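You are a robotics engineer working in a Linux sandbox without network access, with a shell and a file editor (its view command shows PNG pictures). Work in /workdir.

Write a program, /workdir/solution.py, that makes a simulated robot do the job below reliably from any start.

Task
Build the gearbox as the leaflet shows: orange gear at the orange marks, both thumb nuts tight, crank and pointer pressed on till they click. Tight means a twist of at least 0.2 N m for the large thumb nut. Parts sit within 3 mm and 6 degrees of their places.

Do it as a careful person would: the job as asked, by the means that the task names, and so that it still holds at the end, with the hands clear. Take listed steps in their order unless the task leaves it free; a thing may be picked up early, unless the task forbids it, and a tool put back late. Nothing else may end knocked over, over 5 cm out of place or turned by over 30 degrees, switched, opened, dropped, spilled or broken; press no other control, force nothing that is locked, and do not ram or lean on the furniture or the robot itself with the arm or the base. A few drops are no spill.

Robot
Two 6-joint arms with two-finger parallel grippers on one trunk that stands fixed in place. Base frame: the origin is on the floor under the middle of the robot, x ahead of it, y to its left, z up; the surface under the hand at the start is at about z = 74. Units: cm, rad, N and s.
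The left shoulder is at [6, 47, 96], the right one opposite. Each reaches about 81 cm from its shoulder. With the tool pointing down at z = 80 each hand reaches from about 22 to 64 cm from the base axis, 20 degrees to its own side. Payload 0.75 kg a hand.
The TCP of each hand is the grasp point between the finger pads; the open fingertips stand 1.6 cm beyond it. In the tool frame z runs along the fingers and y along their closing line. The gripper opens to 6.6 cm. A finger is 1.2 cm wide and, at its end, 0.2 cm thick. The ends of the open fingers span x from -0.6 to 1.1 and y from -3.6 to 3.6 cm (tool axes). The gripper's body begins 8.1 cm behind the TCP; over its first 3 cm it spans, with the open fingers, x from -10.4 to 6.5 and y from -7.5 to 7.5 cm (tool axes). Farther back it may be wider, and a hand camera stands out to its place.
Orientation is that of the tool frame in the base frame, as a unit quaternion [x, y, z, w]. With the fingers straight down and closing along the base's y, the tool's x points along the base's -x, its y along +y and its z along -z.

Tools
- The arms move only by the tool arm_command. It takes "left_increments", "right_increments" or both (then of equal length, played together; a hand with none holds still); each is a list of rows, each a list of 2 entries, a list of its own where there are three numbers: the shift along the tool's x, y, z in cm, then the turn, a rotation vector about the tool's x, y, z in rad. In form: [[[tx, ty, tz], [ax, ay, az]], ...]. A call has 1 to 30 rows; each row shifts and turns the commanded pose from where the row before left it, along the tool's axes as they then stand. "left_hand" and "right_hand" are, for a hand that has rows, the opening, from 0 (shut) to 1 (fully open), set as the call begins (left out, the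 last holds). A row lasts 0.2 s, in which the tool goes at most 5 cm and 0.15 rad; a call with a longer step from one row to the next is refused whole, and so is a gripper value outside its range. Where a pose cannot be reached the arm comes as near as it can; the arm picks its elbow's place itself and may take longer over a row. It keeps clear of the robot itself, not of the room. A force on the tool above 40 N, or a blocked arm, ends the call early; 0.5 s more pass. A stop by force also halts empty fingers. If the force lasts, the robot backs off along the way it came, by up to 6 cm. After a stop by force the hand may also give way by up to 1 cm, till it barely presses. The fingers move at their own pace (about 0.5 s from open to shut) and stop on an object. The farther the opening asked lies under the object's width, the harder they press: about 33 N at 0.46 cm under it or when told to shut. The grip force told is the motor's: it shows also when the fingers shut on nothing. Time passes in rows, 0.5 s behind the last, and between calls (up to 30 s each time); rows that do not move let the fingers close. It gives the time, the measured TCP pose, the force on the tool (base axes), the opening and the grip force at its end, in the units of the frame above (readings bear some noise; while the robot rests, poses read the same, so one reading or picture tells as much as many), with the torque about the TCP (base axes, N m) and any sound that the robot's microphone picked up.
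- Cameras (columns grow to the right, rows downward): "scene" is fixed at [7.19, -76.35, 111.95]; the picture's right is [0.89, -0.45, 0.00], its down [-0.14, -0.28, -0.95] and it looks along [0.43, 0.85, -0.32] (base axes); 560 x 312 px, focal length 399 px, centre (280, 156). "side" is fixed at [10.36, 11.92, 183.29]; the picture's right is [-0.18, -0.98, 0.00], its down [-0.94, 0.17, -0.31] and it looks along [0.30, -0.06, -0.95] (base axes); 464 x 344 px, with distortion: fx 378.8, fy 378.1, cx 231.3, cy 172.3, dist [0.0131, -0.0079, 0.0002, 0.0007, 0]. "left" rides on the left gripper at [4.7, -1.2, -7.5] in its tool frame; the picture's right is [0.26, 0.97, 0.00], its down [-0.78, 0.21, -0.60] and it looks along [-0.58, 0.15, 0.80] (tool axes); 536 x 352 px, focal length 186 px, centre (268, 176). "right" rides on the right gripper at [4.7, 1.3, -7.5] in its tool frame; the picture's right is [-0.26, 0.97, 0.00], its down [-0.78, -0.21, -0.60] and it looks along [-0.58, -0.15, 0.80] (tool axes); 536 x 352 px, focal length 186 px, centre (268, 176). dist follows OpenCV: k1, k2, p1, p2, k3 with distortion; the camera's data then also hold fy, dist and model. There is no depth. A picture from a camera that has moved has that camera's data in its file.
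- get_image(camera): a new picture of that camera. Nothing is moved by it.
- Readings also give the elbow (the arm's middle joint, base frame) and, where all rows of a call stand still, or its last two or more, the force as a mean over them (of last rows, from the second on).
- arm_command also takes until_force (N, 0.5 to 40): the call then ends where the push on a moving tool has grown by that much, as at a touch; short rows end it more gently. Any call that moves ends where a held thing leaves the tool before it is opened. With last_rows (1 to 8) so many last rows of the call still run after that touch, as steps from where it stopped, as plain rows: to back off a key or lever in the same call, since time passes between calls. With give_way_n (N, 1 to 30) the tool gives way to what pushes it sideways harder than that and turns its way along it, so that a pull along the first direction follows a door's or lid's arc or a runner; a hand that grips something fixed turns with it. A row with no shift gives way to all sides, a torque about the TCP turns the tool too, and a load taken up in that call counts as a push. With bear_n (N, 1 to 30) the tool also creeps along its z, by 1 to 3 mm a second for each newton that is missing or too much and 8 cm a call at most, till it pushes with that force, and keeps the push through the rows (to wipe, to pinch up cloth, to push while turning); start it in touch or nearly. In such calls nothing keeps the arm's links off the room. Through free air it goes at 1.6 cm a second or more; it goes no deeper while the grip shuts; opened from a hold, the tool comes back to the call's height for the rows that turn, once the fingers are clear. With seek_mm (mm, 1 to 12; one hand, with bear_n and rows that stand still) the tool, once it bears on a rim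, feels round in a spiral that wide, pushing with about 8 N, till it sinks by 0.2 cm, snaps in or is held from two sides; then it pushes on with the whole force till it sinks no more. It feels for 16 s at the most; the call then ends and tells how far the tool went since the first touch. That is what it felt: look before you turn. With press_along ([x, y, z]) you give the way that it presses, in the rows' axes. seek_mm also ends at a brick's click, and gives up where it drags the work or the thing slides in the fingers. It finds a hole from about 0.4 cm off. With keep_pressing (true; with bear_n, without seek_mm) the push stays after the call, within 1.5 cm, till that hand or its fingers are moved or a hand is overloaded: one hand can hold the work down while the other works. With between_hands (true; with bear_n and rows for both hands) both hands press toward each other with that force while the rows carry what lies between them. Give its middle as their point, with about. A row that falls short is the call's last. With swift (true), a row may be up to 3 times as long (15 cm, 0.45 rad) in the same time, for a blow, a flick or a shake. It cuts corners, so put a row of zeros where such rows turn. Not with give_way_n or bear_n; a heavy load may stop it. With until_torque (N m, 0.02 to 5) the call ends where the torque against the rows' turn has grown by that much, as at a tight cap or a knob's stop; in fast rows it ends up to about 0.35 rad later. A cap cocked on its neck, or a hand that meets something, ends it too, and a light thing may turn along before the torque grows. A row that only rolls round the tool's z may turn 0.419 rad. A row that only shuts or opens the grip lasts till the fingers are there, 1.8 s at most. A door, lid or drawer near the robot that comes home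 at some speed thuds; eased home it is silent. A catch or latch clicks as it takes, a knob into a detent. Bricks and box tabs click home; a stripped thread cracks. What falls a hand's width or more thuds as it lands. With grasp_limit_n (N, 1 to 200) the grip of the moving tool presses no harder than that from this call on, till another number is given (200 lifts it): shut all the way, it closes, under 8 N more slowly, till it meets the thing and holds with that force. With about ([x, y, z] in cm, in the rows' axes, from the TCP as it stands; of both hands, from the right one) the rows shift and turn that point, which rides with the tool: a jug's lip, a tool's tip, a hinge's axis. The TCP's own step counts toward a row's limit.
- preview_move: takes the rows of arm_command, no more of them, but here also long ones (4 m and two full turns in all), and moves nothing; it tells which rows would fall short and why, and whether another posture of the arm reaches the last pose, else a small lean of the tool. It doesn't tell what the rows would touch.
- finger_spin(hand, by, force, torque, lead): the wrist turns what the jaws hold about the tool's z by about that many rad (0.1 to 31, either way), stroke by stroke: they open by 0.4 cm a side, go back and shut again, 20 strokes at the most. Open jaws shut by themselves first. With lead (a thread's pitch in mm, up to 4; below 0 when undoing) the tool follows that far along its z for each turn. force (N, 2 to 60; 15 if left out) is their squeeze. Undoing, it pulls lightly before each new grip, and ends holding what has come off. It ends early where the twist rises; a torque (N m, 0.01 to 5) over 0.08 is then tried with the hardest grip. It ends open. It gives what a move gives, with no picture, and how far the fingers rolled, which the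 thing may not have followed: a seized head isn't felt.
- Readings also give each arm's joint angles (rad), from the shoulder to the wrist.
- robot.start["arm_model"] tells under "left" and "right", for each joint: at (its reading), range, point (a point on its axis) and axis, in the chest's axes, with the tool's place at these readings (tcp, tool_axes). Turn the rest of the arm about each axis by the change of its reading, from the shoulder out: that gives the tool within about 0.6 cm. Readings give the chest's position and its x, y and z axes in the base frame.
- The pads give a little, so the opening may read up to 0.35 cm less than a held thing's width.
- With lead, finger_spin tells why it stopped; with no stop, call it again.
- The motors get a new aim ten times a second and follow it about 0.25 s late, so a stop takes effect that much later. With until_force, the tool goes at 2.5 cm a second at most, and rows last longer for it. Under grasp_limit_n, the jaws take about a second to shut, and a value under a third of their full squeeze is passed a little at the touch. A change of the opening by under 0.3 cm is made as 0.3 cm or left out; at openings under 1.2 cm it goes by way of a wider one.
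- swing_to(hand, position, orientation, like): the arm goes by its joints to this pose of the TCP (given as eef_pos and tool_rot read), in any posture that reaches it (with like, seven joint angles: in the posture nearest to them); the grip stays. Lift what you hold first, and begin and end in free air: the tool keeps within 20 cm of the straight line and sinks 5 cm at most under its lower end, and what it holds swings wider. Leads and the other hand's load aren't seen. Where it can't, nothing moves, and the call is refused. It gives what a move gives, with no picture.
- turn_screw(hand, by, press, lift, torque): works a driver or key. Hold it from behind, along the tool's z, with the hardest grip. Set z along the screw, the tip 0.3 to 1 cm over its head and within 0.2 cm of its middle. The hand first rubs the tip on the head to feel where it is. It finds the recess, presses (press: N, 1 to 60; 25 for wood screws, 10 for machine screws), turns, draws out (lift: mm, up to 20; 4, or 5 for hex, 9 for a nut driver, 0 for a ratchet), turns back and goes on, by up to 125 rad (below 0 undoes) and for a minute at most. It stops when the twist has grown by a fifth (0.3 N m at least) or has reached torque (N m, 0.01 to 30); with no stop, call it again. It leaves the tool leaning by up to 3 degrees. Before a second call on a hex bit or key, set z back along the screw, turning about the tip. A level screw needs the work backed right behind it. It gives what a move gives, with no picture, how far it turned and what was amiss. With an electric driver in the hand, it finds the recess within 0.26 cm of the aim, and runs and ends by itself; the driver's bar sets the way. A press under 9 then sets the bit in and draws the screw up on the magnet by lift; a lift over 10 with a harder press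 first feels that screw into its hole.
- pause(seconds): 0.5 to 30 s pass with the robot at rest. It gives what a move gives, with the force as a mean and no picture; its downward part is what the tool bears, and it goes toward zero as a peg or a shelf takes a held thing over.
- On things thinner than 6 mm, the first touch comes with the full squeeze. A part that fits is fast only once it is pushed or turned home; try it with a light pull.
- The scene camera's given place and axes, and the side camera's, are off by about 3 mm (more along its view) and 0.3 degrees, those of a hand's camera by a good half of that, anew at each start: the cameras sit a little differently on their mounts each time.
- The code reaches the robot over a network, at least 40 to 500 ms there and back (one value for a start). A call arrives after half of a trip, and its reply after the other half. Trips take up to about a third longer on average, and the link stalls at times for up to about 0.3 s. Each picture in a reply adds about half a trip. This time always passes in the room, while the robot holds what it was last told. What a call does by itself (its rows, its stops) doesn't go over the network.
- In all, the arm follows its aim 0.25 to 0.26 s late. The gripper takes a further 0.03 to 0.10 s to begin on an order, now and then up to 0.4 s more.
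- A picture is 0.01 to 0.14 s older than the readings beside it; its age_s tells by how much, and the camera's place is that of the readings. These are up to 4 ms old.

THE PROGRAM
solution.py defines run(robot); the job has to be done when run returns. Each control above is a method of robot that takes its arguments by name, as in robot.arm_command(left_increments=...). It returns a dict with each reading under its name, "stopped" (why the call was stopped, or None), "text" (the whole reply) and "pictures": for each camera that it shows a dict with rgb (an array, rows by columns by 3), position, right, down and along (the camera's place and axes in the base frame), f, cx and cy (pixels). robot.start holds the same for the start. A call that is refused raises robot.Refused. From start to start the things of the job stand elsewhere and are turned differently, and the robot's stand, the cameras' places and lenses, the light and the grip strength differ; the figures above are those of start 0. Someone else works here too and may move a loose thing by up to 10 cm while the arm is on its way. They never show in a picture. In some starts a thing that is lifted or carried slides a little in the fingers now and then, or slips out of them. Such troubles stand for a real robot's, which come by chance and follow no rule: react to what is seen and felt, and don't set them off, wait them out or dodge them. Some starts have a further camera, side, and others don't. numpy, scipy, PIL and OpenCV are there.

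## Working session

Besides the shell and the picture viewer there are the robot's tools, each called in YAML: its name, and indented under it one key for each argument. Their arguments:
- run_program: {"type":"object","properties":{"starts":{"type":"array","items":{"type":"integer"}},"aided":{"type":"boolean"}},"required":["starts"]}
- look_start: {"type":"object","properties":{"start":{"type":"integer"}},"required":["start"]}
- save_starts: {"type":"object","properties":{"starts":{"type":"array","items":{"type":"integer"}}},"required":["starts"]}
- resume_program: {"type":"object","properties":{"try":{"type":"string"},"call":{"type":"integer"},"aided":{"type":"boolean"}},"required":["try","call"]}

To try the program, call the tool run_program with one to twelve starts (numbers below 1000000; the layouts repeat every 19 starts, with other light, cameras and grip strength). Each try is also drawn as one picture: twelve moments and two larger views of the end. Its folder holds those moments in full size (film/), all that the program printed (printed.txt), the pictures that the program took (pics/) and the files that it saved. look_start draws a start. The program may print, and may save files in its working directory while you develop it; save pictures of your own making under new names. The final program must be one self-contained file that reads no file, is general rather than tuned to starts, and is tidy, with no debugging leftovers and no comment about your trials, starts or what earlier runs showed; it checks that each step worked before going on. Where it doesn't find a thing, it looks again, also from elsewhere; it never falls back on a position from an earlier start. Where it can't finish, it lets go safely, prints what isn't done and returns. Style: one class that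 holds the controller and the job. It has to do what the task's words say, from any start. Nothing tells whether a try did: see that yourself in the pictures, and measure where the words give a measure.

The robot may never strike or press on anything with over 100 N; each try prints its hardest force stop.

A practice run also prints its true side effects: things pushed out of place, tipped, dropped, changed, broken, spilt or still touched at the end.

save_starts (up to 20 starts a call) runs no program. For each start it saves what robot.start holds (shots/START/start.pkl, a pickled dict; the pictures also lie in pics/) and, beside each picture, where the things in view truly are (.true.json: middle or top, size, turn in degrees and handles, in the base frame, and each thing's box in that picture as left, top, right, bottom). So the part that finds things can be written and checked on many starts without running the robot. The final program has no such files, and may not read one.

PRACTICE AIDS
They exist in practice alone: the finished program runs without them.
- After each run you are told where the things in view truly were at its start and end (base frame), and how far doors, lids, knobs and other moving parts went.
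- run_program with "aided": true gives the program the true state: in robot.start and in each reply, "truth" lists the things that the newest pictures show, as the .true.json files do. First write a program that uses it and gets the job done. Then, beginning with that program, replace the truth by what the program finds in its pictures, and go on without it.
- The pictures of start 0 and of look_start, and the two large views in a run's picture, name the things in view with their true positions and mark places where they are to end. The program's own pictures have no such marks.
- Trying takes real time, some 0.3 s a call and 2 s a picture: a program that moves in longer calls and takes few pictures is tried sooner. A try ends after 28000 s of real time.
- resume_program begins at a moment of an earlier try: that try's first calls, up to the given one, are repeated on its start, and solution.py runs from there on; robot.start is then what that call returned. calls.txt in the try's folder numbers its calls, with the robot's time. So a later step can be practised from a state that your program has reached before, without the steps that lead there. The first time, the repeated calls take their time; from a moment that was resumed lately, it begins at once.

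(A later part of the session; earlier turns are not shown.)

```bash
cd /workdir; cat src/a_geo.py src/b_shapes.py
```

```text
import math
from types import SimpleNamespace as Record

import cv2
import numpy as np
from scipy.linalg import block_diag
from scipy.spatial import ConvexHull
from scipy.spatial.transform import Rotation

cv2.setNumThreads(1)
UP = np.array([0., 0., 1.])
DOWN = np.diag([-1., 1., -1.])
TABLE = 74.


# ---------------------------------------------------------------- frames

def turn(vector):
    """Rotation matrix of a rotation vector."""
    return cv2.Rodrigues(np.asarray(vector, float).reshape(3))[0]


def turn_vector(rot):
    return Rotation.from_matrix(rot).as_rotvec()


def about_y(angle):
    c, s = math.cos(angle), math.sin(angle)
    return np.array([[c, 0, s], [0, 1, 0], [-s, 0, c]])


def about_z(angle):
    c, s = math.cos(angle), math.sin(angle)
    return np.array([[c, -s, 0], [s, c, 0], [0, 0, 1]])


def aligning(start, end):
    """The shortest rotation that takes one unit vector to another."""
    axis = np.cross(start, end)
    size = np.linalg.norm(axis)
    return turn(axis / size * math.atan2(size, start @ end) if size > 1e-9 else [0, math.pi * (start @ end < 0), 0])


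def frame(place=(0, 0, 0), rot=None):
    out = np.eye(4)
    out[:3, 3] = place
    if rot is not None:
        out[:3, :3] = rot
    return out


def inverse(f):
    return frame(-f[:3, :3].T @ f[:3, 3], f[:3, :3].T)


def apply(f, points):
    return np.asarray(points) @ f[:3, :3].T + f[:3, 3]


def shifted(f, by):
    return frame(f[:3, 3] + by, f[:3, :3])


def shifted_all(frames, height):
    return np.array([shifted(f, height * UP) for f in frames])


def spun(f, angle):
    return frame(f[:3, 3], f[:3, :3] @ about_z(angle))


def turned(f, vector, about):
    """A frame turned by a rotation vector about a point."""
    rot = turn(vector)
    return frame(about + rot @ (f[:3, 3] - about), rot @ f[:3, :3])


def lever(place, rot):
    """Maps a shift and a turn about a place, in the axes rot, to a twist about the origin."""
    return np.block([[rot, np.cross(np.eye(3), place) @ rot], [np.zeros((3, 3)), rot]])


def tilt_of(f):
    return math.acos(min(1., max(-1., f[2, 2])))


def ramp(value, low, high):
    return np.clip((value - low) / (high - low), 0, 1)


def select(record, keep):
    return Record(**{name: value[keep] for name, value in vars(record).items()})


# ---------------------------------------------------------------- arm

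UPPER_ARM, ELBOW_BEND, FOREARM, WRIST = math.hypot(30, 6), math.atan2(6, 30), 30., 20.
STRETCH = 59.4
STIFFNESS = np.array([4300., 26500., 22700., 1040., 3700., 1040.])
FRICTION, LOAD_FRICTION = np.array([5.6, 4.4, 2.7, 1.4, 1., 4.7]) / 1000, .43
FINGERTIP = np.array([.36, 0., 1.61])


def links(shoulder, q):
    """The tool's frame, and a point on the axis and the axis of each joint."""
    upper = about_z(q[0]) @ about_y(q[1])
    elbow = shoulder + upper @ [6., 0., 30.]
    fore = upper @ about_y(q[2])
    wrist = elbow + fore[:, 2] * FOREARM
    hand = fore @ about_z(q[3]) @ about_y(q[4])
    return (frame(wrist + hand[:, 2] * WRIST, hand @ about_z(q[5])),
            np.array([shoulder, shoulder, elbow, wrist, wrist, wrist]),
            np.array([UP, upper[:, 1], upper[:, 1], fore[:, 2], hand[:, 1], hand[:, 2]]))


def joints_for(shoulder, pose, stretch=UPPER_ARM + FOREARM - 1e-6):
    """Joint angles for one or many tool poses, with the wrist drawn in where it is too far, and the wrist's distance."""
    x, y, z = np.moveaxis(pose[..., :3, 3] - WRIST * pose[..., :3, 2] - shoulder, -1, 0)
    distance = np.sqrt(x ** 2 + y ** 2 + z ** 2)
    drawn = np.minimum(distance, stretch)
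    bend = np.arccos(np.clip((drawn ** 2 - UPPER_ARM ** 2 - FOREARM ** 2) / (2 * UPPER_ARM * FOREARM), -1, 1))
    lean = np.arccos(np.clip(z / drawn, -1, 1)) - np.arctan2(FOREARM * np.sin(bend), UPPER_ARM + FOREARM * np.cos(bend))
    heading = np.arctan2(y, x)
    c, s, cos, sin = (f(angle)[..., None] for angle in (heading, lean + bend) for f in (np.cos, np.sin))
    outward, across = c * pose[..., 0, :3] + s * pose[..., 1, :3], c * pose[..., 1, :3] - s * pose[..., 0, :3]
    under, along = cos * outward - sin * pose[..., 2, :3], sin * outward + cos * pose[..., 2, :3]
    return np.stack([heading, lean - ELBOW_BEND, bend + ELBOW_BEND, np.arctan2(across[..., 2], under[..., 2]),
                     np.arccos(np.clip(along[..., 2], -1, 1)), np.arctan2(along[..., 1], -along[..., 0])], -1), distance


def sag(shoulder, q, push):
    """How far the arm's weight and a push of the fingertips bend each joint away from its command."""
    tool, points, axes = links(shoulder, q)
    torque = np.zeros((6, 3))
    for point, force, carriers in ((points[2], -7.4 * UP, 2), (points[3], -8 * UP, 3), (apply(tool, FINGERTIP), -.5 * UP - push, 6)):
        torque[:carriers] += np.cross(point - points[:carriers], force)
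    return (torque * axes).sum(1) / STIFFNESS


def leaning(heading, tilt):
    """The tool's orientation with level closing line, the fingers leaning toward a heading."""
    return about_z(heading) @ about_y(-tilt) @ DOWN


# ---------------------------------------------------------------- solids

def ring(radius, centre=(0, 0), count=24):
    angle = np.arange(count) * 2 * np.pi / count
    radius = radius * (1 + np.pi ** 2 / (3 * count ** 2))
    return np.add(centre, radius * np.c_[np.cos(angle), np.sin(angle)])


def rectangle(left, right, near, far):
    return np.array([[left, near], [right, near], [right, far], [left, far]], float)


def rounded(half_length, half_width, radius):
    """A rectangle with round corners and further points along its long sides."""
    corner = ring(radius, count=16)
    corners = corner + np.sign(corner + 1e-9) * [half_length - radius, half_width - radius]
    sides = [[x, y] for x in np.linspace(-.8, .8, 9) * half_length for y in (-half_width, half_width)]
    return np.vstack([corners, sides])


def solid(colour, *layers, sign=1, sigma=1., shows=None):
    """Convex hull of outlines, each given as (points, height); a single one is a flat patch.

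    Its edge is looked for in the map of its colour (sign -1: it has less of it than what lies around),
    and trusted to sigma, one number or one for each layer. A patch with less of it may show another colour.
    """
    points = np.vstack([np.c_[outline, np.full(len(outline), z)] for outline, z in layers])
    sigmas = np.repeat(np.broadcast_to(sigma, len(layers)), [len(outline) for outline, _ in layers])
    flat = len(layers) == 1
    planes = None if flat else np.unique(ConvexHull(points).equations.round(4), axis=0)
    return Record(points=points, planes=planes, colour=colour, sign=sign, sigmas=sigmas, flat=flat,
                  shows=colour if sign > 0 else shows)


def cylinder(colour, radius, low, high, centre=(0, 0), chamfer=0., count=24, **more):
    layers = [(ring(radius, centre, count), low + chamfer), (ring(radius, centre, count), high - chamfer)]
    layers += [(ring(radius - chamfer, centre, count), z) for z in (low, high) if chamfer]
    return solid(colour, *layers, **more)


def prism(colour, outline, low, high, **more):
    return solid(colour, (outline, low), (outline, high), **more)


def depth_in(part, points):
    """How far the points lie outside a solid, at the least; below zero inside."""
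    return (points @ part.planes[:, :3].T + part.planes[:, 3]).max(1)


def cloud(solids, spacing):
    """Points spread over the surfaces of solids."""
    found = []
    for part in solids:
        for a, b, c in part.points[ConvexHull(part.points).simplices]:
            count = int(max(np.linalg.norm(b - a), np.linalg.norm(c - a), np.linalg.norm(c - b)) / spacing * 1.5) + 1
            u, v = np.array([(i, j) for i in range(count + 1) for j in range(count + 1 - i)]).T / count
            found.append(a + np.outer(u, b - a) + np.outer(v, c - a))
    found = np.vstack(found)
    found = found[np.argsort(-np.linalg.norm(found - found.mean(0), axis=1))]
    return found[np.unique(np.round(found / spacing), axis=0, return_index=True)[1]]


def hidden(solids, eye, points, margin):
    """Which of the points lie behind one of the solids, seen from the eye (all in the solids' frame)."""
    out = np.zeros(len(points), bool)
    rays = points - eye
    for part in solids:
        slope = rays @ part.planes[:, :3].T + 1e-12
        cross = (margin - part.planes[:, 3] - part.planes[:, :3] @ eye) / slope
        enter = np.where(slope < 0, cross, 0).max(1)
        out |= (enter < np.minimum(np.where(slope > 0, cross, 1).min(1), .975)) & (enter > 0)
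    return out


# ---------------------------------------------------------------- pictures

WOOD = np.array([210., 181., 131.])
REDNESS = np.array([1, -.5, -.5])
COLOURS = (None, 'orange', 'yellow', 'green', 'blue', 'red', 'seal', 'dark', 'white')


def wood_gain(rgb):
    """Gains per channel that bring the table top in a picture to its standard colour."""
    pixels = rgb[::3, ::3].reshape(-1, 3).astype(float) + 4
    x, y = np.log(pixels[:, 0] / pixels[:, 1]), np.log(pixels[:, 1] / pixels[:, 2])
    wood = (x > .03) & (x < .35) & (y > .18) & (y < .6) & (pixels[:, 0] > 110) & (pixels[:, 0] < 256)
    return (WOOD + 4) / np.median(pixels[wood], axis=0) if wood.sum() > 400 else None


def colour_maps(rgb):
    """For each colour a picture that is higher on things of that colour than around them."""
    r, g, b = cv2.split(cv2.log(cv2.GaussianBlur(rgb, (0, 0), .8) + 6))
    x, y = r - g, g - b
    lit = ramp(np.maximum(r, np.maximum(g, b)), 3.3, 3.7)
    return {
        'orange': lit * ramp(x, .25, .5) * ramp(y - .35 * x, .1, .3),
        'yellow': lit * ramp(y, .5, .85) * ramp(x, .42, .3) * ramp(x, -.35, -.2),
        'green': lit * ramp(x, -.08, -.45) * ramp(y, -.15, .05),
        'blue': lit * ramp(y, -.15, -.6) * ramp(x, .25, .1),
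        'red': lit * ramp(x, .35, .75) * ramp(y - .35 * x, .15, -.05) * ramp(y, -.3, -.18),
        'seal': lit * ramp(x - np.abs(y), .03, .3),
        'dark': -1.2 * r,
        'white': 2.5 * b,
    }


def colour_masks(view):
    """For each colour, and for wood and for pale grey, the pixels that have it, by one or more thresholds."""
    r, g, b = cv2.split(cv2.GaussianBlur(view.rgb, (0, 0), .8) + 6)
    x, y = np.log(r / g), np.log(g / b)
    grey = (np.hypot(x, y) < .22) | (np.maximum(r, np.maximum(g, b)) < 45)
    masks = {colour: [view.maps[colour] > .5] for colour in COLOURS[1:6]}
    masks['seal'] = [view.maps['seal'] > level for level in (.5, .2)]
    masks['dark'] = [grey & (g < level) for level in (105, 130, 80)]
    masks['white'] = [grey & (b > level) for level in (222, 200, 240)]
    masks['wood'] = [(np.abs(x - .145) < .1) & (np.abs(y - .33) < .15) & (r > 80)]
    masks['pale'] = [(np.hypot(x, y - .03) < .15) & (g > 115)]
    return masks


def project(view, points):
    """Pixels of points that are given in the camera's frame."""
    return view.f * points[:, :2] / np.maximum(points[:, 2:], .05) + view.centre


def pick(picture, pixels, outside=None):
    pixels = pixels.astype(np.float32)
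    border = cv2.BORDER_REPLICATE if outside is None else cv2.BORDER_CONSTANT
    return cv2.remap(picture, pixels[..., 0], pixels[..., 1], cv2.INTER_LINEAR, borderMode=border, borderValue=outside or 0)


def hull(view, points):
    """The corners of a convex thing's outline: their numbers and their pixels."""
    ahead = np.flatnonzero(points[:, 2] > .8)
    if len(ahead) < 3:
        return ahead[:0], np.zeros((0, 2))
    pixels = project(view, points[ahead])
    order = cv2.convexHull(pixels.astype(np.float32), returnPoints=False)[:, 0]
    return ahead[order], pixels[order]


def fill(mask, pixels, value=255):
    if len(pixels) > 2:
        cv2.fillConvexPoly(mask, np.round(np.clip(pixels, -2e4, 2e4) * 8).astype(np.int32), value, shift=3)


def paint(view, solids, to_camera, size, corner=0., zoom=1.):
    """Draws solids into a window of the picture; each pixel holds the number of its colour."""
    out = np.zeros(size, np.uint8)
    placed = [(part, apply(to_camera, part.points)) for part in solids]
    for part, seen in sorted(placed, key=lambda item: 0 if item[0].flat else -np.linalg.norm(item[1].mean(0))):
        if not (part.flat and to_camera[:3, 2] @ seen[0] > 0):
            fill(out, (hull(view, seen)[1] - corner + .5) * zoom - .5, COLOURS.index(part.shows))
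    return out


def middle_of(mask):
    moments = cv2.moments(mask.astype(np.float32))
    return np.array([moments['m10'], moments['m01']]) / (moments['m00'] + 1e-9)


def grown(mask, pixels):
    return cv2.dilate(mask.astype(np.uint8), np.ones((2 * pixels + 1,) * 2, np.uint8)) > 0


def filled(mask, convex):
    """A patch without its holes, or its convex hull."""
    contours = cv2.findContours(mask.astype(np.uint8), cv2.RETR_EXTERNAL, cv2.CHAIN_APPROX_SIMPLE)[0]
    contours = [cv2.convexHull(np.vstack(contours))] if convex else contours
    return cv2.drawContours(np.zeros(mask.shape, np.uint8), contours, -1, 1, -1) > 0


def climb(score, pose, moves, sizes=(1, .5, .25)):
    """Tries the moves, each a function of a pose and a size, for as long as they raise the score."""
    best = score(pose)
    for size in sizes:
        for _ in range(5):
            before = best
            for move in moves:
                for sign in (1, -1):
                    trial = move(pose, sign * size)
                    value = score(trial)
                    if value > best:
                        best, pose = value, trial
                        break
            if best < before + .003:
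                break
    return best, pose


def outline(view, solids, to_camera, step=3.):
    """Points on the outline of a thing, in its own frame, with their normals in the picture."""
    shapes, filled, rows = [], {}, []
    for part in solids:
        seen = apply(to_camera, part.points)
        order, pixels = hull(view, seen)
        if len(order) > 2 and not (part.flat and to_camera[:3, 2] @ seen[0] > 0):
            shapes.append((part, order, pixels, seen[:, 2]))
            if not part.flat:
                fill(filled.setdefault(part.colour, np.zeros(view.free.shape, np.uint8)), pixels)
    for part, order, pixels, depth in shapes:
        after = np.roll(order, -1)
        side = np.roll(pixels, -1, 0) - pixels
        length = np.hypot(*side.T) + 1e-9
        ends = np.cumsum(length)
        at = np.arange(step / 2, min(ends[-1], 6000), step)
        k = np.searchsorted(ends, at)
        share = 1 - (ends[k] - at) / length[k]
        first, second = order[k], after[k]
        weight = share * depth[first] / (share * depth[first] + (1 - share) * depth[second])
        pixel = pixels[k] + share[:, None] * side[k]
        normal = side[k][:, ::-1] * [1, -1] / length[k][:, None]
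        sigma = np.maximum(part.sigmas[first], part.sigmas[second])
        keep = (pixel > 3).all(1) & (pixel < np.array(view.free.shape[::-1]) - 4).all(1) & np.isfinite(sigma)
        if keep.any():
            keep &= pick(view.free, pixel[None])[0] > 200
            if not part.flat:
                keep &= pick(filled[part.colour], (pixel + 1.8 * normal)[None])[0] < 100
            points = part.points[first] + weight[:, None] * (part.points[second] - part.points[first])
            rows.append((points[keep], part.sign * normal[keep], np.full(keep.sum(), part.colour), sigma[keep]))
    rows.append((np.zeros((0, 3)), np.zeros((0, 2)), np.zeros(0, str), np.zeros(0)))
    return Record(**dict(zip(('points', 'normals', 'colours', 'sigmas'), map(np.concatenate, zip(*rows)))))


def find_edges(view, pixels, normals, colours, reach):
    """How far along its normal each point's edge lies, and how clear it is."""
    offsets = np.arange(-reach - 4, reach + 5.)
    lines = pixels[:, None] + offsets[None, :, None] * normals[:, None]
    level = np.zeros(lines.shape[:2], np.float32)
    for colour in set(colours):
        mine = colours == colour
        level[mine] = pick(view.maps[colour], lines[mine])
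    score = (level[:, 2:-6] + level[:, 3:-5] - level[:, 5:-3] - level[:, 6:-2]) / 2
    free = pick(view.free, lines) > 200
    score = (np.minimum(score, .6) + .05 * score) * (free[:, 4:-4] & free[:, 2:-6] & free[:, 6:-2])
    best = np.argmax(score * np.exp(-.5 * (offsets[4:-4] / reach) ** 2), 1)
    clear, coarse = score[np.arange(len(pixels)), best], offsets[4:-4][best]
    fine = np.arange(-3, 3.1, .5)
    lines = pixels[:, None] + (coarse[:, None] + fine)[..., None] * normals[:, None]
    along = normals[:, None, ::-1] * [.7, -.7]
    rgb = pick(view.rgb, lines + along) + pick(view.rgb, lines - along)
    change = rgb[:, 1:4].sum(1) - rgb[:, -4:-1].sum(1)
    change[colours == 'seal'] = REDNESS
    slope = np.maximum(np.einsum('nkc,nc->nk', rgb[:, :-2] - rgb[:, 2:], change), 0)
    slope = np.maximum(slope - .5 * slope.max(1, keepdims=True), 0) + 1e-9
    return coarse + slope @ fine[1:-1] / slope.sum(1), clear


# ---------------------------------------------------------------- the gripper and the parts

WIDEST = 6.6
TIP_HALF = .49
DECK = 2.15
POCKETS = (-6., -2., 2., 6.)
STUDS = (-10.2, 10.2)
STUD_TOP = 9.9
THREAD = .2 / (2 * np.pi)
ROUND = np.radians(np.arange(0, 360, 10))
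LEAFLET, LEAFLET_LEAN = (42., 29.7), .42
TILTS = np.radians([0, 8, 15, 22, 29, 36, 42, 47, 52])
ANY_TILTS = np.r_[TILTS, np.radians([60, 70, 80, 95, 110, -25, -45, -60, -75, -95])]


def finger(side, opening):
    """The solids of a finger: its tapering end, its bow and its root."""
    def section(left, right, inner, outer, z):
        return rectangle(left, right, side * (opening / 2 + inner), side * (opening / 2 + outer)), z
    return [solid('dark', section(-.13, .85, 0, .19, 1.61), section(-2.2, 2.12, .54, 2.73, -4.5)),
            solid('dark', section(-2.2, 2.4, .1, 2.7, -4.5), section(-2.2, 3.2, .1, 2.9, -5.5),
                  section(-2.2, 2.6, .1, 3., -6.5)),
            solid('dark', section(-2.2, 2.6, .1, 3., -6.3), section(-2.2, 2.2, .1, 4.2, -8.1))]


HAND_BODY = [prism(None, rectangle(-3.5, 3.5, -7.5, 7.5), -12., -8.1),
             prism(None, rectangle(-10.4, -3, -2.6, 2.6), -14., -8.1),
             prism(None, rectangle(2.9, 6.5, -3.1, 3.1), -11., -6.5),
             cylinder(None, 4.2, -22., -12., count=8)]


def grips(points, width, headings=(0.,), tilts=TILTS, cost=0., axes=np.eye(3)):
    """Tool frames in a part's frame, with the lowest corner of the fingertips at the level of a point.

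    The points, headings and tilts are in the given axes (rows), of which the third is up.
    """
    found = []
    for point in points:
        for heading in headings:
            for tilt in tilts:
                rot = leaning(heading, tilt)
                along = np.clip(tilt, -.33, .33)
                place = point + UP * (TIP_HALF - abs(along)) * abs(math.sin(tilt)) - rot @ (FINGERTIP + [along, 0, 0])
                found.append(Record(frame=frame(rot=np.transpose(axes)) @ frame(place, rot), width=width, tilt=tilt, cost=cost))
    return found


def shape(colour, edges, bulk, holds=(), rests=(), symmetry=0, teeth=None, stable=(0,), looks=None, level=.2, tumbles=()):
    """A kind of part.

    Symmetry counts its like positions about z (0: round). Rests are ways it can lie, stable those it is set down in.
    Holds are grips to fit it with, tumbles grips to turn it over with.
    """
    points = np.vstack([part.points for part in bulk])
    centre = (points.min(0) + points.max(0)) / 2
    rests = [aligning(np.array(down) / np.linalg.norm(down), -UP) for down in [-UP, *rests]]
    return Record(colour=colour, edges=edges, bulk=bulk, grips=holds, tumbles=tumbles, symmetry=symmetry, teeth=teeth,
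                  rests=rests, stable=[rests[k] for k in stable], level=TABLE + level,
                  looks=looks or [part for part in edges if part.shows], points=points, cloud=cloud(bulk, .8),
                  centre=centre, radius=np.linalg.norm(points - centre, axis=1).max())


def gear_shape(colour, count, low, height, pinion):
    pitch, high = count / 8, low + .78
    core = [cylinder(colour, .472, 0, height, chamfer=.09, count=16), cylinder(colour, .736, 1.6, 5.95, count=16)]
    if pinion:
        core.append(cylinder(colour, 1.45, high, high + 1.05, count=16, sigma=np.inf))
    tooth = np.array([(pitch + r, side * w) for r, w in ((-.4, .18), (0, .13), (.22, .06)) for side in (-1, 1)])
    teeth = [prism(colour, tooth @ about_z(2 * np.pi * k / count)[:2, :2], low, high) for k in range(count)]
    lying = [(low + .1, 0, -pitch + .2), (height - high, 0, pitch - .2)]
    return shape(colour, core + [cylinder(colour, pitch - .31, low, high)] + teeth,
                 core + [cylinder(colour, pitch + .1, low, high, count=16)],
                 grips([(0, 0, height - 1.4)], .95, tilts=ANY_TILTS), lying, stable=[2 if count < 12 else 1],
                 teeth=Record(count=count, radius=pitch + .05, level=(low + high) / 2),
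                 looks=core + [cylinder(colour, pitch + .03, low, high, count=16)])


def base_shape():
    block = solid('dark', (rounded(11.7, 4.18, .4), DECK), (rounded(11.75, 4.26, .4), .45), sigma=(1, 4))
    marks = [solid('dark', (rectangle(-11.22, -7.8, side * 1.98, side * 3.66), DECK), sign=-1, shows='orange')
             for side in (-1, 1)]
    studs = [cylinder(None, .42, DECK, STUD_TOP, (x, 0), count=8) for x in STUDS]
    return shape('dark', [block] + marks, [prism('dark', rectangle(-11.7, 11.7, -4.2, 4.2), .1, DECK)] + studs, symmetry=1, level=.1)


def bearing_shape():
    seal = [solid('seal', (ring(1.13), .8)), solid('seal', (ring(.67), .8), sign=-1)]
    return shape('seal', seal, [cylinder(None, 1.3, 0, .8, count=12)], grips([(0, 0, .5)], 2.6), level=.7)


def sleeve_shape():
    body = [cylinder('dark', .79, 0, 5, chamfer=.05)]
    return shape('dark', body, [cylinder('dark', .79, 0, 5, count=12)], grips([(0, 0, 3.3)], 1.6, tilts=ANY_TILTS), [(1, 0, 0)])


def bridge_shape():
    holes = [(ring(1.33, (x, 0)), 1.) for x in POCKETS] + [(ring(.44, (x, 0)), 1.) for x in STUDS]
    edges = [solid('white', (rounded(11.62, 1.81, .43), 1.))] + [solid('white', hole, sign=-1, sigma=2) for hole in holes]
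    return shape('white', edges, [prism('white', rectangle(-11.6, 11.6, -1.8, 1.8), 0, 1)],
                 grips([(0, 0, .1)], 3.6, tilts=TILTS[:7]) + grips([(-4, 0, .1), (4, 0, .1)], 3.6, tilts=TILTS[:6], cost=3),
                 symmetry=2, level=1.1)


def nut_shape():
    body = cylinder('blue', 1.31, 0, 1.3, chamfer=.08, sigma=1.5)
    return shape('blue', [body, solid('blue', (ring(.55), 1.3), sign=-1)], [cylinder('blue', 1.31, 0, 1.3, count=12)],
                 grips([(0, 0, .3)], 2.65), [(1, 0, 0)])


def crank_shape():
    arm = np.vstack([ring(.68, count=16), ring(.68, (2.41, 0), 16)])
    parts = [cylinder('orange', .945, 0, 1.6, chamfer=.05), prism('orange', arm, 1.15, 1.57),
             cylinder('dark', .63, 1.57, 3.73, (2.41, 0), chamfer=.06)]
    sides = [(-.13, side, .08) for side in (-1, 1)]
    holds = grips([(0, 0, .4)], 1.9, (0, np.pi), TILTS[:6])
    holds += grips([(1.06, 0, .8)], 4.05, (np.pi / 2, -np.pi / 2), np.r_[TILTS, np.radians([58, 65, 78, 90, -45, -52, -58, -65, -78, -90])])
    return shape('orange', parts, parts, holds, sides + [(1.15, 0, -2.15), (-2.13, 0, 2.7)], symmetry=1, stable=(1, 2))


def pointer_shape():
    parts = [cylinder('red', .937, 0, 1.58, chamfer=.04), prism('red', np.vstack([ring(.937), [2.57, 0]]), 1.2, 1.58)]
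    holds = grips([(0, 0, .45)], 1.9, np.radians([0, 20, -20, 180, 160, 200]))
    flanks = [np.array([math.cos(1.2), side * math.sin(1.2), 0]) for side in (1, -1)]
    tumbles = grips([(0, 0, -.8)], 1.9, ROUND[::3], (-.35, .5), axes=DOWN)
    for down in flanks:
        axes = [UP, np.cross(UP, down), -down]
        tumbles += grips([(.3, 0, -.35)], 1.9, [0], (-.15, 0), axes=axes) + grips([(.3, 0, -.35)], 1.9, [np.pi], [.25], 1., axes)
    return shape('red', parts, parts, holds, [UP, (1.2, 0, -1.63), *flanks], symmetry=1, tumbles=tumbles)
```

```bash
cd /workdir; cat src/c_core.py
```

```text
# ---------------------------------------------------------------- the controller

JOINT_OFFSET = np.array([.015, .012, .014, .04, .022, .05])
JOINT_WANDER = np.array([.002, .002, .003, .006, .005, .006])
NO_PUSH = np.zeros(3)
REGRIP = 2.5
AREA = np.array([[14, -62], [90, 82]])
GRID = np.mgrid[AREA[0, 0]:AREA[1, 0], AREA[0, 1]:AREA[1, 1], TABLE:TABLE + 1].reshape(3, -1).T


def tool_for(target, held, like=None):
    """The tool pose that brings a part held so to the target; with like, the part may spin to keep the tool so."""
    if like is None:
        return target @ inverse(held)
    rot = aligning(like @ held[:3, 2], target[:3, 2]) @ like
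    return frame(target[:3, 3] - rot @ held[:3, 3], rot)


def cheapest_way(cost):
    """The cost and the (grip, place) pairs of the cheapest way from place 0 to place 1, in up to four grips."""
    reached, steps, best = np.r_[0, np.full(cost.shape[1] - 1, np.inf)], [], (np.inf, [])
    for count in range(4):
        taken = reached + cost
        put = taken.min(1)[:, None] + cost + REGRIP * (count > 0)
        steps.append((taken.argmin(1), put.argmin(0)))
        reached = put.min(0)
        if reached[1] < best[0]:
            way, place = [], 1
            for source, by in reversed(steps):
                way = [(by[place], source[by[place]]), (by[place], place)] + way
                place = source[by[place]]
            best = reached[1], way
        reached[:2] = np.inf
    return best


class Setback(Exception):
    """Something went wrong that another attempt may put right."""


class Unfinished(Exception):
    """A step could not be done."""


class GearboxBuilder:
    """Builds the gearbox with two soft arms.

    One Kalman filter holds the poses of all parts, the errors of the joints and the mounts of the hand cameras.
    Every picture corrects it by the parts' outlines, and every move is aimed with it.
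    """

    def __init__(self, robot):
        self.robot = robot
        self.cov = np.zeros((0, 0))
        self.things = []
        self.hands = [self.new_hand(name) for name in ('left', 'right')]
        self.base = self.new_part('base', base_shape())
        bearing, sleeve, nut = bearing_shape(), sleeve_shape(), nut_shape()
        self.gears = [self.new_part(f'{colour} gear', gear_shape(colour, *more)) for colour, *more in (
            ('orange', 10, 1.68, 9.3, False), ('blue', 22, 1.74, 7.7, True),
            ('yellow', 22, 2.74, 7.7, True), ('green', 22, 3.74, 9.3, False))]
        self.pointer = self.new_part('pointer', pointer_shape())
        self.crank = self.new_part('crank', crank_shape())
        self.sleeves = [self.new_part('sleeve', sleeve) for _ in STUDS]
        self.bridge = self.new_part('bridge', bridge_shape())
        self.nuts = [self.new_part('thumb nut', nut) for _ in STUDS]
        self.bearings = [self.new_part('bearing', bearing) for _ in range(8)]
        self.parts = [thing for thing in self.things if thing.shape]
        self.leaflet = None
        self.wood, self.paper = np.zeros((2, len(GRID)))
        self.reply = robot.start
        self.clicks = 0

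    # ------------------------------------------------------------ what is known

    def new_thing(self, name, sigmas, **more):
        at = slice(len(self.cov), len(self.cov) + len(sigmas))
        self.cov = block_diag(self.cov, np.diag(np.square(sigmas)))
        self.things.append(Record(**{'name': name, 'at': at, 'parent': None, 'pose': None, 'shape': None, **more}))
        return self.things[-1]

    def new_part(self, name, kind):
        return self.new_thing(name, np.zeros(6), shape=kind, seat=None, support=None, last=None)

    def new_hand(self, name):
        start = self.robot.start
        shoulder = np.add(start['arm_model'][name]['point'][1], np.round(start['chest position'], 1))
        hand = self.new_thing(name, np.r_[JOINT_OFFSET, JOINT_WANDER], shoulder=shoulder, side=np.sign(shoulder[1]),
                              error=np.zeros(12), held=None, joints=None, gain=np.ones(3), bias=np.zeros(6), push=NO_PUSH, synced=False, parked=False)
        self.read(hand, start)
        hand.command = links(shoulder, hand.joints)[0]
        picture = start['pictures'][name]
        axes = Rotation.from_matrix(np.array([picture[key] for key in ('right', 'down', 'along')]).T).as_matrix()
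        hand.camera = self.new_thing('camera', [.15, .15, .2, .004, .004, .004], parent=hand,
                                     pose=inverse(hand.command) @ frame(picture['position'], axes))
        return hand

    def read(self, hand, reply):
        pose = frame(reply[f'{hand.name}_eef_pos'], Rotation.from_quat(reply[f'{hand.name}_tool_rot']).as_matrix())
        self.set_joints(hand, joints_for(hand.shoulder, pose)[0])
        hand.opening = reply[f'{hand.name}_opening']
        hand.force = np.array(reply.get(f'{hand.name}_mean force', reply[f'{hand.name}_wrist_force']))
        hand.twist = reply[f'{hand.name}_torque'][2]

    def set_joints(self, hand, joints):
        """The joints' passing errors fade as the arm moves on."""
        if hand.joints is not None:
            kept = math.exp(-np.linalg.norm(joints - hand.joints))
            at = slice(hand.at.start + 6, hand.at.stop)
            hand.error[6:] *= kept
            self.cov[at] *= kept
            self.cov[:, at] *= kept
            self.cov[at, at] += np.diag(JOINT_WANDER ** 2 * (1 - kept ** 2))
        hand.joints = joints

    def pose_of(self, thing):
        if hasattr(thing, 'joints'):
            return links(thing.shoulder, thing.joints + thing.error[:6] + thing.error[6:])[0]
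        return thing.pose if thing.parent is None else self.pose_of(thing.parent) @ thing.pose

    def jacobian(self, thing):
        """The twist of a thing about the origin for a change of each number in the filter."""
        if thing is None:
            return np.zeros((6, len(self.cov)))
        out = self.jacobian(thing.parent)
        if hasattr(thing, 'joints'):
            _, points, axes = links(thing.shoulder, thing.joints + thing.error[:6] + thing.error[6:])
            out[:, thing.at] = np.tile(np.c_[np.cross(points, axes), axes].T, 2)
        elif thing.at is not None:
            axes = np.eye(3) if thing.parent is None else self.pose_of(thing.parent)[:3, :3]
            out[:, thing.at] = lever(self.pose_of(thing)[:3, 3], axes)
        return out

    def change(self, step):
        for thing in self.things:
            part = step[thing.at]
            if hasattr(thing, 'joints'):
                thing.error += part
            elif thing.pose is not None and part.any():
                thing.pose = frame(thing.pose[:3, 3] + part[:3], turn(part[3:]) @ thing.pose[:3, :3])

    def loosen(self, thing, sigmas, about=None):
        """Allows for a thing having shifted, and turned about a point, by about so much, in its parent's frame."""
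        spread = lever(np.zeros(3) if about is None else about - thing.pose[:3, 3], np.eye(3)) * sigmas
        self.cov[thing.at, thing.at] += spread @ spread.T

    def assume(self, thing, pose, sigmas, parent=None):
        """Forgets what was known of a thing and takes it to be at a pose in its parent's frame."""
        thing.pose, thing.parent = pose, parent
        self.cov[thing.at] = self.cov[:, thing.at] = 0
        self.loosen(thing, sigmas)

    def attach(self, thing, parent, sigmas):
        """From now on the thing rides with this parent."""
        pose = self.pose_of(thing)
        carrier = np.eye(4) if parent is None else self.pose_of(parent)
        rows = np.linalg.solve(lever(pose[:3, 3], carrier[:3, :3]), self.jacobian(thing) - self.jacobian(parent))
        self.cov[thing.at] = rows @ self.cov
        self.cov[:, thing.at] = self.cov @ rows.T
        thing.pose, thing.parent = inverse(carrier) @ pose, parent
        self.loosen(thing, sigmas)

    def pin(self, thing, other, pose, sigmas, axes):
        """Takes as measured that a thing stands to another as it would at this pose; the sigmas are in the given axes."""
        now = self.pose_of(thing)
        rows = np.linalg.solve(lever(now[:3, 3], axes), self.jacobian(thing) - self.jacobian(other))
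        miss = np.r_[(pose - now)[:3, 3] @ axes, turn_vector(pose[:3, :3] @ now[:3, :3].T) @ axes]
        gain = self.cov @ rows.T @ np.linalg.inv(rows @ self.cov @ rows.T + np.diag(np.square(sigmas)))
        self.change(gain @ miss)
        self.cov -= gain @ rows @ self.cov

    # ------------------------------------------------------------ seeing

    def photograph(self, hand):
        picture = self.robot.get_image(camera=hand.name)['pictures'][hand.name]
        rgb = picture['rgb'][:int(picture['cy'] + .4 * picture['f'])]
        gain = wood_gain(rgb)
        if gain is not None:
            hand.gain = gain
        view = Record(hand=hand, joints=hand.joints, camera=self.pose_of(hand.camera), rgb=(rgb * hand.gain).astype(np.float32),
                      f=picture['f'], centre=np.array([picture['cx'], picture['cy']]) - .5)
        view.maps = colour_maps(view.rgb)
        view.masks = colour_masks(view)
        covered = np.zeros(rgb.shape[:2], np.uint8)
        for part in finger(-1, hand.opening) + finger(1, hand.opening):
            fill(covered, hull(view, apply(inverse(hand.camera.pose), part.points))[1])
        view.free = 255 - cv2.dilate(covered, np.ones((7, 7), np.uint8))
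        return view

    def in_view(self, view, farthest=45.):
        to_camera = inverse(view.camera)
        found = []
        for part in self.parts:
            if part.pose is not None:
                centre = apply(to_camera @ self.pose_of(part), part.shape.centre)
                if -part.shape.radius < centre[2] and np.linalg.norm(centre) < farthest + part.shape.radius:
                    pixels = project(view, apply(to_camera @ self.pose_of(part), part.shape.points))
                    if (pixels.max(0) > 0).all() and (pixels.min(0) < view.free.shape[::-1]).all():
                        found.append(part)
        return found

    def visible_outline(self, view, thing, others):
        camera, pose = self.pose_of(view.hand.camera), self.pose_of(thing)
        samples = outline(view, thing.shape.edges, inverse(camera) @ pose)
        points, eye = apply(pose, samples.points), camera[:3, 3]
        rays = (points - eye) / np.linalg.norm(points - eye, axis=1)[:, None]
        keep = np.ones(len(points), bool)
        for other in others:
            to_other = inverse(self.pose_of(other))
            toward = apply(inverse(to_other), other.shape.centre) - eye
            near = toward @ toward - (rays @ toward) ** 2 < (other.shape.radius + .3) ** 2
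            solids = [part for part in other.shape.bulk if other is not thing or part.colour is None]
            if near.any() and (other is not thing or thing is self.base):
                keep[near] &= ~hidden(solids, apply(to_other, eye), apply(to_other, points[near]), .12)
        return select(samples, keep)

    def match_teeth(self, view, gear):
        """Spins a gear's model so that its teeth lie where the picture has them."""
        teeth = gear.shape.teeth
        angles = np.arange(8 * teeth.count) * np.pi / (4 * teeth.count)
        points = np.c_[ring(teeth.radius, count=len(angles)), np.full(len(angles), teeth.level)]
        pixels = project(view, apply(inverse(self.pose_of(view.hand.camera)) @ self.pose_of(gear), points))[None]
        free = (pick(view.free, pixels)[0] > 200) & (pixels[0] > 0).all(1)
        level = pick(view.maps[gear.shape.colour], pixels)[0]
        level = (level - sum(np.roll(level, k) for k in range(-4, 4)) / 8) * free
        wave = level @ np.exp(1j * teeth.count * angles)
        if abs(wave) > 2:
            gear.pose = spun(gear.pose, np.angle(wave) / teeth.count)
            axis = gear.pose[:3, 2]
            self.cov[gear.at, gear.at][3:, 3:] += np.outer(axis, axis) * (.5 / teeth.count) ** 2

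    def edge_rows(self, view, thing, samples, share, farthest=24):
        """How far the picture's edges lie from a thing's outline, and how a twist of the thing moves that."""
        camera = self.pose_of(view.hand.camera)
        points = apply(self.pose_of(thing), samples.points)
        seen = apply(inverse(camera), points)
        slope = np.c_[samples.normals, -(samples.normals * seen[:, :2]).sum(1) / seen[:, 2]]
        slope = view.f / seen[:, 2:] * slope @ camera[:3, :3].T
        rows = np.c_[slope, np.cross(points, slope)]
        relative = self.jacobian(thing) - self.jacobian(view.hand.camera)
        spread = np.sqrt(np.maximum(((rows @ (relative @ self.cov @ relative.T)) * rows).sum(1), 0))
        reach = int(max(3, share * min(2.5 * np.percentile(spread, 80), farthest)))
        found, clear = find_edges(view, project(view, seen), samples.normals, samples.colours, reach)
        return Record(rows=rows, relative=relative, found=found, clear=clear > .14, sigmas=samples.sigmas, reach=reach)

    def correct(self, view, things, farthest=24):
        """Fits the things' outlines to the picture; each thing's support tells how much of its outline was found."""
        others, total, samples, gain = self.in_view(view), np.zeros(len(self.cov)), {}, None
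        for thing in things:
            thing.support = None
        for stage, share in enumerate((1, .5, .25, .1, 0)):
            fits = []
            for thing in things:
                if stage in (0, 2):
                    if thing.shape.teeth:
                        self.match_teeth(view, thing)
                    samples[id(thing)] = self.visible_outline(view, thing, others)
                if len(samples[id(thing)].points) >= 14:
                    fit = self.edge_rows(view, thing, samples[id(thing)], share, farthest)
                    if stage >= 3:
                        thing.support = np.mean(fit.clear & (np.abs(fit.found) < 1.2 + .3 * fit.sigmas))
                    if stage < 3 or thing.support > .4:
                        fits.append(fit)
            step, gain = self.solve(fits, total)
            self.change(step)
            total += step
        if gain is not None:
            self.cov -= gain @ self.cov
            self.cov = (self.cov + self.cov.T) / 2
        view.camera = self.pose_of(view.hand.camera)

    def solve(self, fits, total):
        """One robust step of the filter, given how far it has gone from its prior, and the filter's gain."""
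        if not fits:
            return -total, None
        relative = np.vstack([fit.relative for fit in fits])
        spread = self.cov @ relative.T
        step = np.zeros(len(total))
        for _ in range(3):
            weights, pulls = [], []
            for fit in fits:
                scale = fit.sigmas * max(.6, fit.reach / 4)
                miss = (fit.found - fit.rows @ (fit.relative @ step)) / scale
                weight = fit.clear / scale ** 2 / (1 + miss ** 2) / max(1, len(scale) / 30)
                swell = fit.rows.T @ weight / (weight.sum() + 1 / .25 ** 2)
                weights.append(fit.rows.T @ (fit.rows * weight[:, None]) - np.outer(swell, fit.rows.T @ weight))
                pulls.append(fit.rows.T @ (weight * fit.found) - swell * (weight @ fit.found))
            weight = block_diag(*weights)
            blend = spread @ np.linalg.inv(np.eye(len(weight)) + weight @ relative @ spread)
            step = blend @ (np.concatenate(pulls) + weight @ relative @ total) - total
        return step, blend @ weight @ relative

    def fit_mount(self, view):
        """Finds from the fingertips in the picture how the camera sits on the hand."""
        hand = view.hand
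        tips = Record(parent=hand, pose=np.eye(4), at=None)
        total, free = np.zeros(len(self.cov)), view.free
        view.free = np.full_like(free, 255)
        for share in (1.3, .7, .4, .2, 0):
            samples = outline(view, [finger(side, hand.opening)[0] for side in (-1, 1)], inverse(hand.camera.pose))
            step, gain = self.solve([self.edge_rows(view, tips, select(samples, samples.points[:, 2] > -.8), share)], total)
            self.change(step)
            total += step
        self.cov -= gain @ self.cov
        view.free = free

    def look(self, hand):
        view = self.photograph(hand)
        self.cov[hand.at, hand.at][6:, 6:] += np.diag(np.square(.25 * JOINT_WANDER))
        self.correct(view, self.in_view(view, 32.))
        return view
```

```bash
cd /workdir; cat src/d_motion.py
```

```text
    # ------------------------------------------------------------ moving

    def call(self, tool, **arguments):
        self.reply = getattr(self.robot, tool)(**arguments)
        for hand in self.hands:
            self.read(hand, self.reply)
        self.clicks += 'click' in str(self.reply.get('heard'))
        return self.reply

    def sync(self, hand):
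        """Sets the commanded pose outright, in free air, so that it is known again."""
        try:
            reply = self.call('swing_to', hand=hand.name, position=hand.command[:3, 3].tolist(),
                              orientation=Rotation.from_matrix(hand.command[:3, :3]).as_quat().tolist(),
                              like=list(self.reply[f'{hand.name}_joint angles']))
            hand.synced = not reply['stopped']
        except self.robot.Refused:
            hand.synced = False

    def send(self, hand, poses, opening=None, **options):
        """Plays the poses as the hand's commands, in rows rounded as the robot takes them. True if all were played."""
        rows = []
        for pose in poses:
            step = inverse(hand.command) @ pose
            count = int(max(np.linalg.norm(step[:3, 3]) / 4.8, np.linalg.norm(turn_vector(step[:3, :3])) / .145)) + 1
            for left in range(count, 0, -1):
                step = inverse(hand.command) @ pose
                shift, vector = (step[:3, 3] / left).round(2), (turn_vector(step[:3, :3]) / left).round(4)
                rows.append([shift.tolist(), vector.tolist()])
                hand.command = hand.command @ frame(shift, turn(vector))
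        if opening is not None:
            options[f'{hand.name}_hand'] = min(1., opening / WIDEST)
        hand.parked = False
        for first in range(0, len(rows), 30):
            reply = self.call('arm_command', **{f'{hand.name}_increments': rows[first:first + 30]}, **options)
            if reply['stopped'] or 'out of reach' in reply['text']:
                hand.command = links(hand.shoulder, hand.joints - sag(hand.shoulder, hand.joints, NO_PUSH))[0]
                hand.synced = False
                if hand.held and 'left the tool' in (reply['stopped'] or ''):
                    self.dropped(hand)
                return False
        return True

    def follow(self, hand, path, opening=None, push=NO_PUSH, free=False, **options):
        """Leads the joints along true joint angles, each command ahead by its joint's sag and friction.

        The fingertips' push (N) changes to the new one on the way.
        From moves through free air, what the model of the joints misses is learnt.
        """
        path = np.array(path) - hand.error[:6] - hand.error[6:]
        mark, way = hand.joints - sag(hand.shoulder, hand.joints, hand.push), np.zeros(6)
        poses = [] if opening is None else [hand.command]
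        for row, q in enumerate(path):
            bend = sag(hand.shoulder, q, hand.push + (push - hand.push) * (row + 1) / len(path))
            aim = q - bend
            moved = np.abs(aim - mark) > 7e-4
            way[moved], mark[moved] = np.sign(aim - mark)[moved], aim[moved]
            poses.append(links(hand.shoulder, aim - hand.bias + way * (FRICTION + LOAD_FRICTION * np.abs(bend)))[0])
        done = self.send(hand, poses, opening, **options)
        if done and free and hand.synced and not hand.push.any():
            hand.bias += .06 * np.clip(hand.joints - path[-1], -.005, .005) * np.abs(way)
        hand.push = push * done
        return done

    def lean(self, hand, push, rows=4):
        """Changes the fingertips' push where they are."""
        return self.follow(hand, [hand.joints + hand.error[:6] + hand.error[6:]] * rows, push=push)

    def give(self, hand):
        """How far the fingertips yield to a push on something below them, in cm for each newton."""
        bent = [links(hand.shoulder, hand.joints + sag(hand.shoulder, hand.joints, push))[0] for push in (-UP, NO_PUSH)]
        return apply(bent[0], FINGERTIP)[2] - apply(bent[1], FINGERTIP)[2]

    def line(self, hand, start, goal, speed, about=np.zeros(3)):
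        """Joint angles, one set a row, that take a point on the tool straight from one pose to another."""
        vector = turn_vector(goal[:3, :3] @ start[:3, :3].T)
        first, last = apply(start, about), apply(goal, about)
        count = int(max(np.linalg.norm(last - first), 18 * np.linalg.norm(vector)) / (.2 * speed) * 1.3) + 2
        poses = []
        for share in np.sin(np.arange(1, count + 1) / count * np.pi / 2):
            rot = turn(vector * share) @ start[:3, :3]
            poses.append(frame(first + share * (last - first) - rot @ about, rot))
        return list(joints_for(hand.shoulder, np.array(poses), STRETCH + .6)[0])

    def move(self, hand, goal, speed=5., **options):
        return self.follow(hand, self.line(hand, self.pose_of(hand), goal, speed), **options)

    def rise(self, hand, height, speed=4.):
        return self.move(hand, shifted(self.pose_of(hand), height * UP), speed)

    def set_jaws(self, hand, opening, **options):
        self.send(hand, [hand.command], opening, **options)

    def clear_pose(self, hand, pose):
        """The pose, raised over all that stands on the table and drawn back from the leaflet."""
        points = np.vstack([FINGERTIP] + [part.points for part in HAND_BODY[:3]])
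        if hand.held:
            points = np.vstack([points, apply(hand.held.pose, hand.held.shape.points)])
        floor = TABLE + (12.8 if self.crank.seat is None else 15.)
        pose = shifted(pose, UP * max(0, floor - apply(pose, points)[:, 2].min()))
        if self.leaflet is not None:
            along, up, out = apply(inverse(self.leaflet) @ pose, points).T
            beside = np.maximum(np.abs(along) - LEAFLET[0] / 2 - 2, 0) + np.maximum(up - LEAFLET[1] - 2, 0)
            pose = shifted(pose, self.leaflet[:3, 2] * max(0, (3 - 2 * beside - out).max()))
        return pose

    def travel(self, hand, goal, opening=None):
        """Goes up, across and down to the goal, with the other arm out of the way."""
        for other in self.hands:
            if other is not hand and not other.parked and abs(goal[1, 3]) < 40:
                self.park(other)
        start = self.pose_of(hand)
        top, end = self.clear_pose(hand, start), self.clear_pose(hand, goal)
        path = self.line(hand, start, shifted(start, UP * (top[2, 3] - start[2, 3])), 12.) if top[2, 3] > start[2, 3] + .1 else []
        if not hand.synced:
            if path and not self.follow(hand, path):
                return False
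            path = []
            self.sync(hand)
        first, last = (joints_for(hand.shoulder, pose, STRETCH)[0] for pose in (top, end))
        count = int(np.max(np.abs(last - first) / [.06, .07, .09, .11, .11, .13]) * 1.2) + 2
        for share in np.arange(1, count + 1) / count:
            pose = links(hand.shoulder, first + (last - first) * (share - .4 * np.sin(2 * np.pi * share) / np.pi))[0]
            path.append(joints_for(hand.shoulder, self.clear_pose(hand, pose), STRETCH)[0])
        return self.follow(hand, path + self.line(hand, end, goal, 10.), opening, free=True)

    def park(self, hand):
        hand.parked = self.travel(hand, frame([hand.shoulder[0] + 24, hand.side * 44, TABLE + 24], leaning(-.15 * hand.side, 0)))

    def viewing(self, hand, target, distance, heading=0., tilt=0.):
        """A tool pose that has the target in the clear part of the picture, from a heading beside the arm's own."""
        x, y = (target - hand.shoulder)[:2]
        poses, leans = [], np.arange(-.45, .95, .05)
        for lean in leans:
            rot = leaning(math.atan2(y, x) + heading, lean)
            sight = rot @ hand.camera.pose[:3, :3] @ [0, -.4, .92]
            poses.append(frame(target - distance * sight - rot @ hand.camera.pose[:3, 3], rot))
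        q, reach = joints_for(hand.shoulder, np.array(poses))
        awkward = np.maximum(np.abs(reach - 44) - 13, 0) + 20 * np.maximum(q[:, 4] - 2, 0)
        return poses[np.argmin(awkward + np.abs(leans - tilt))]
```

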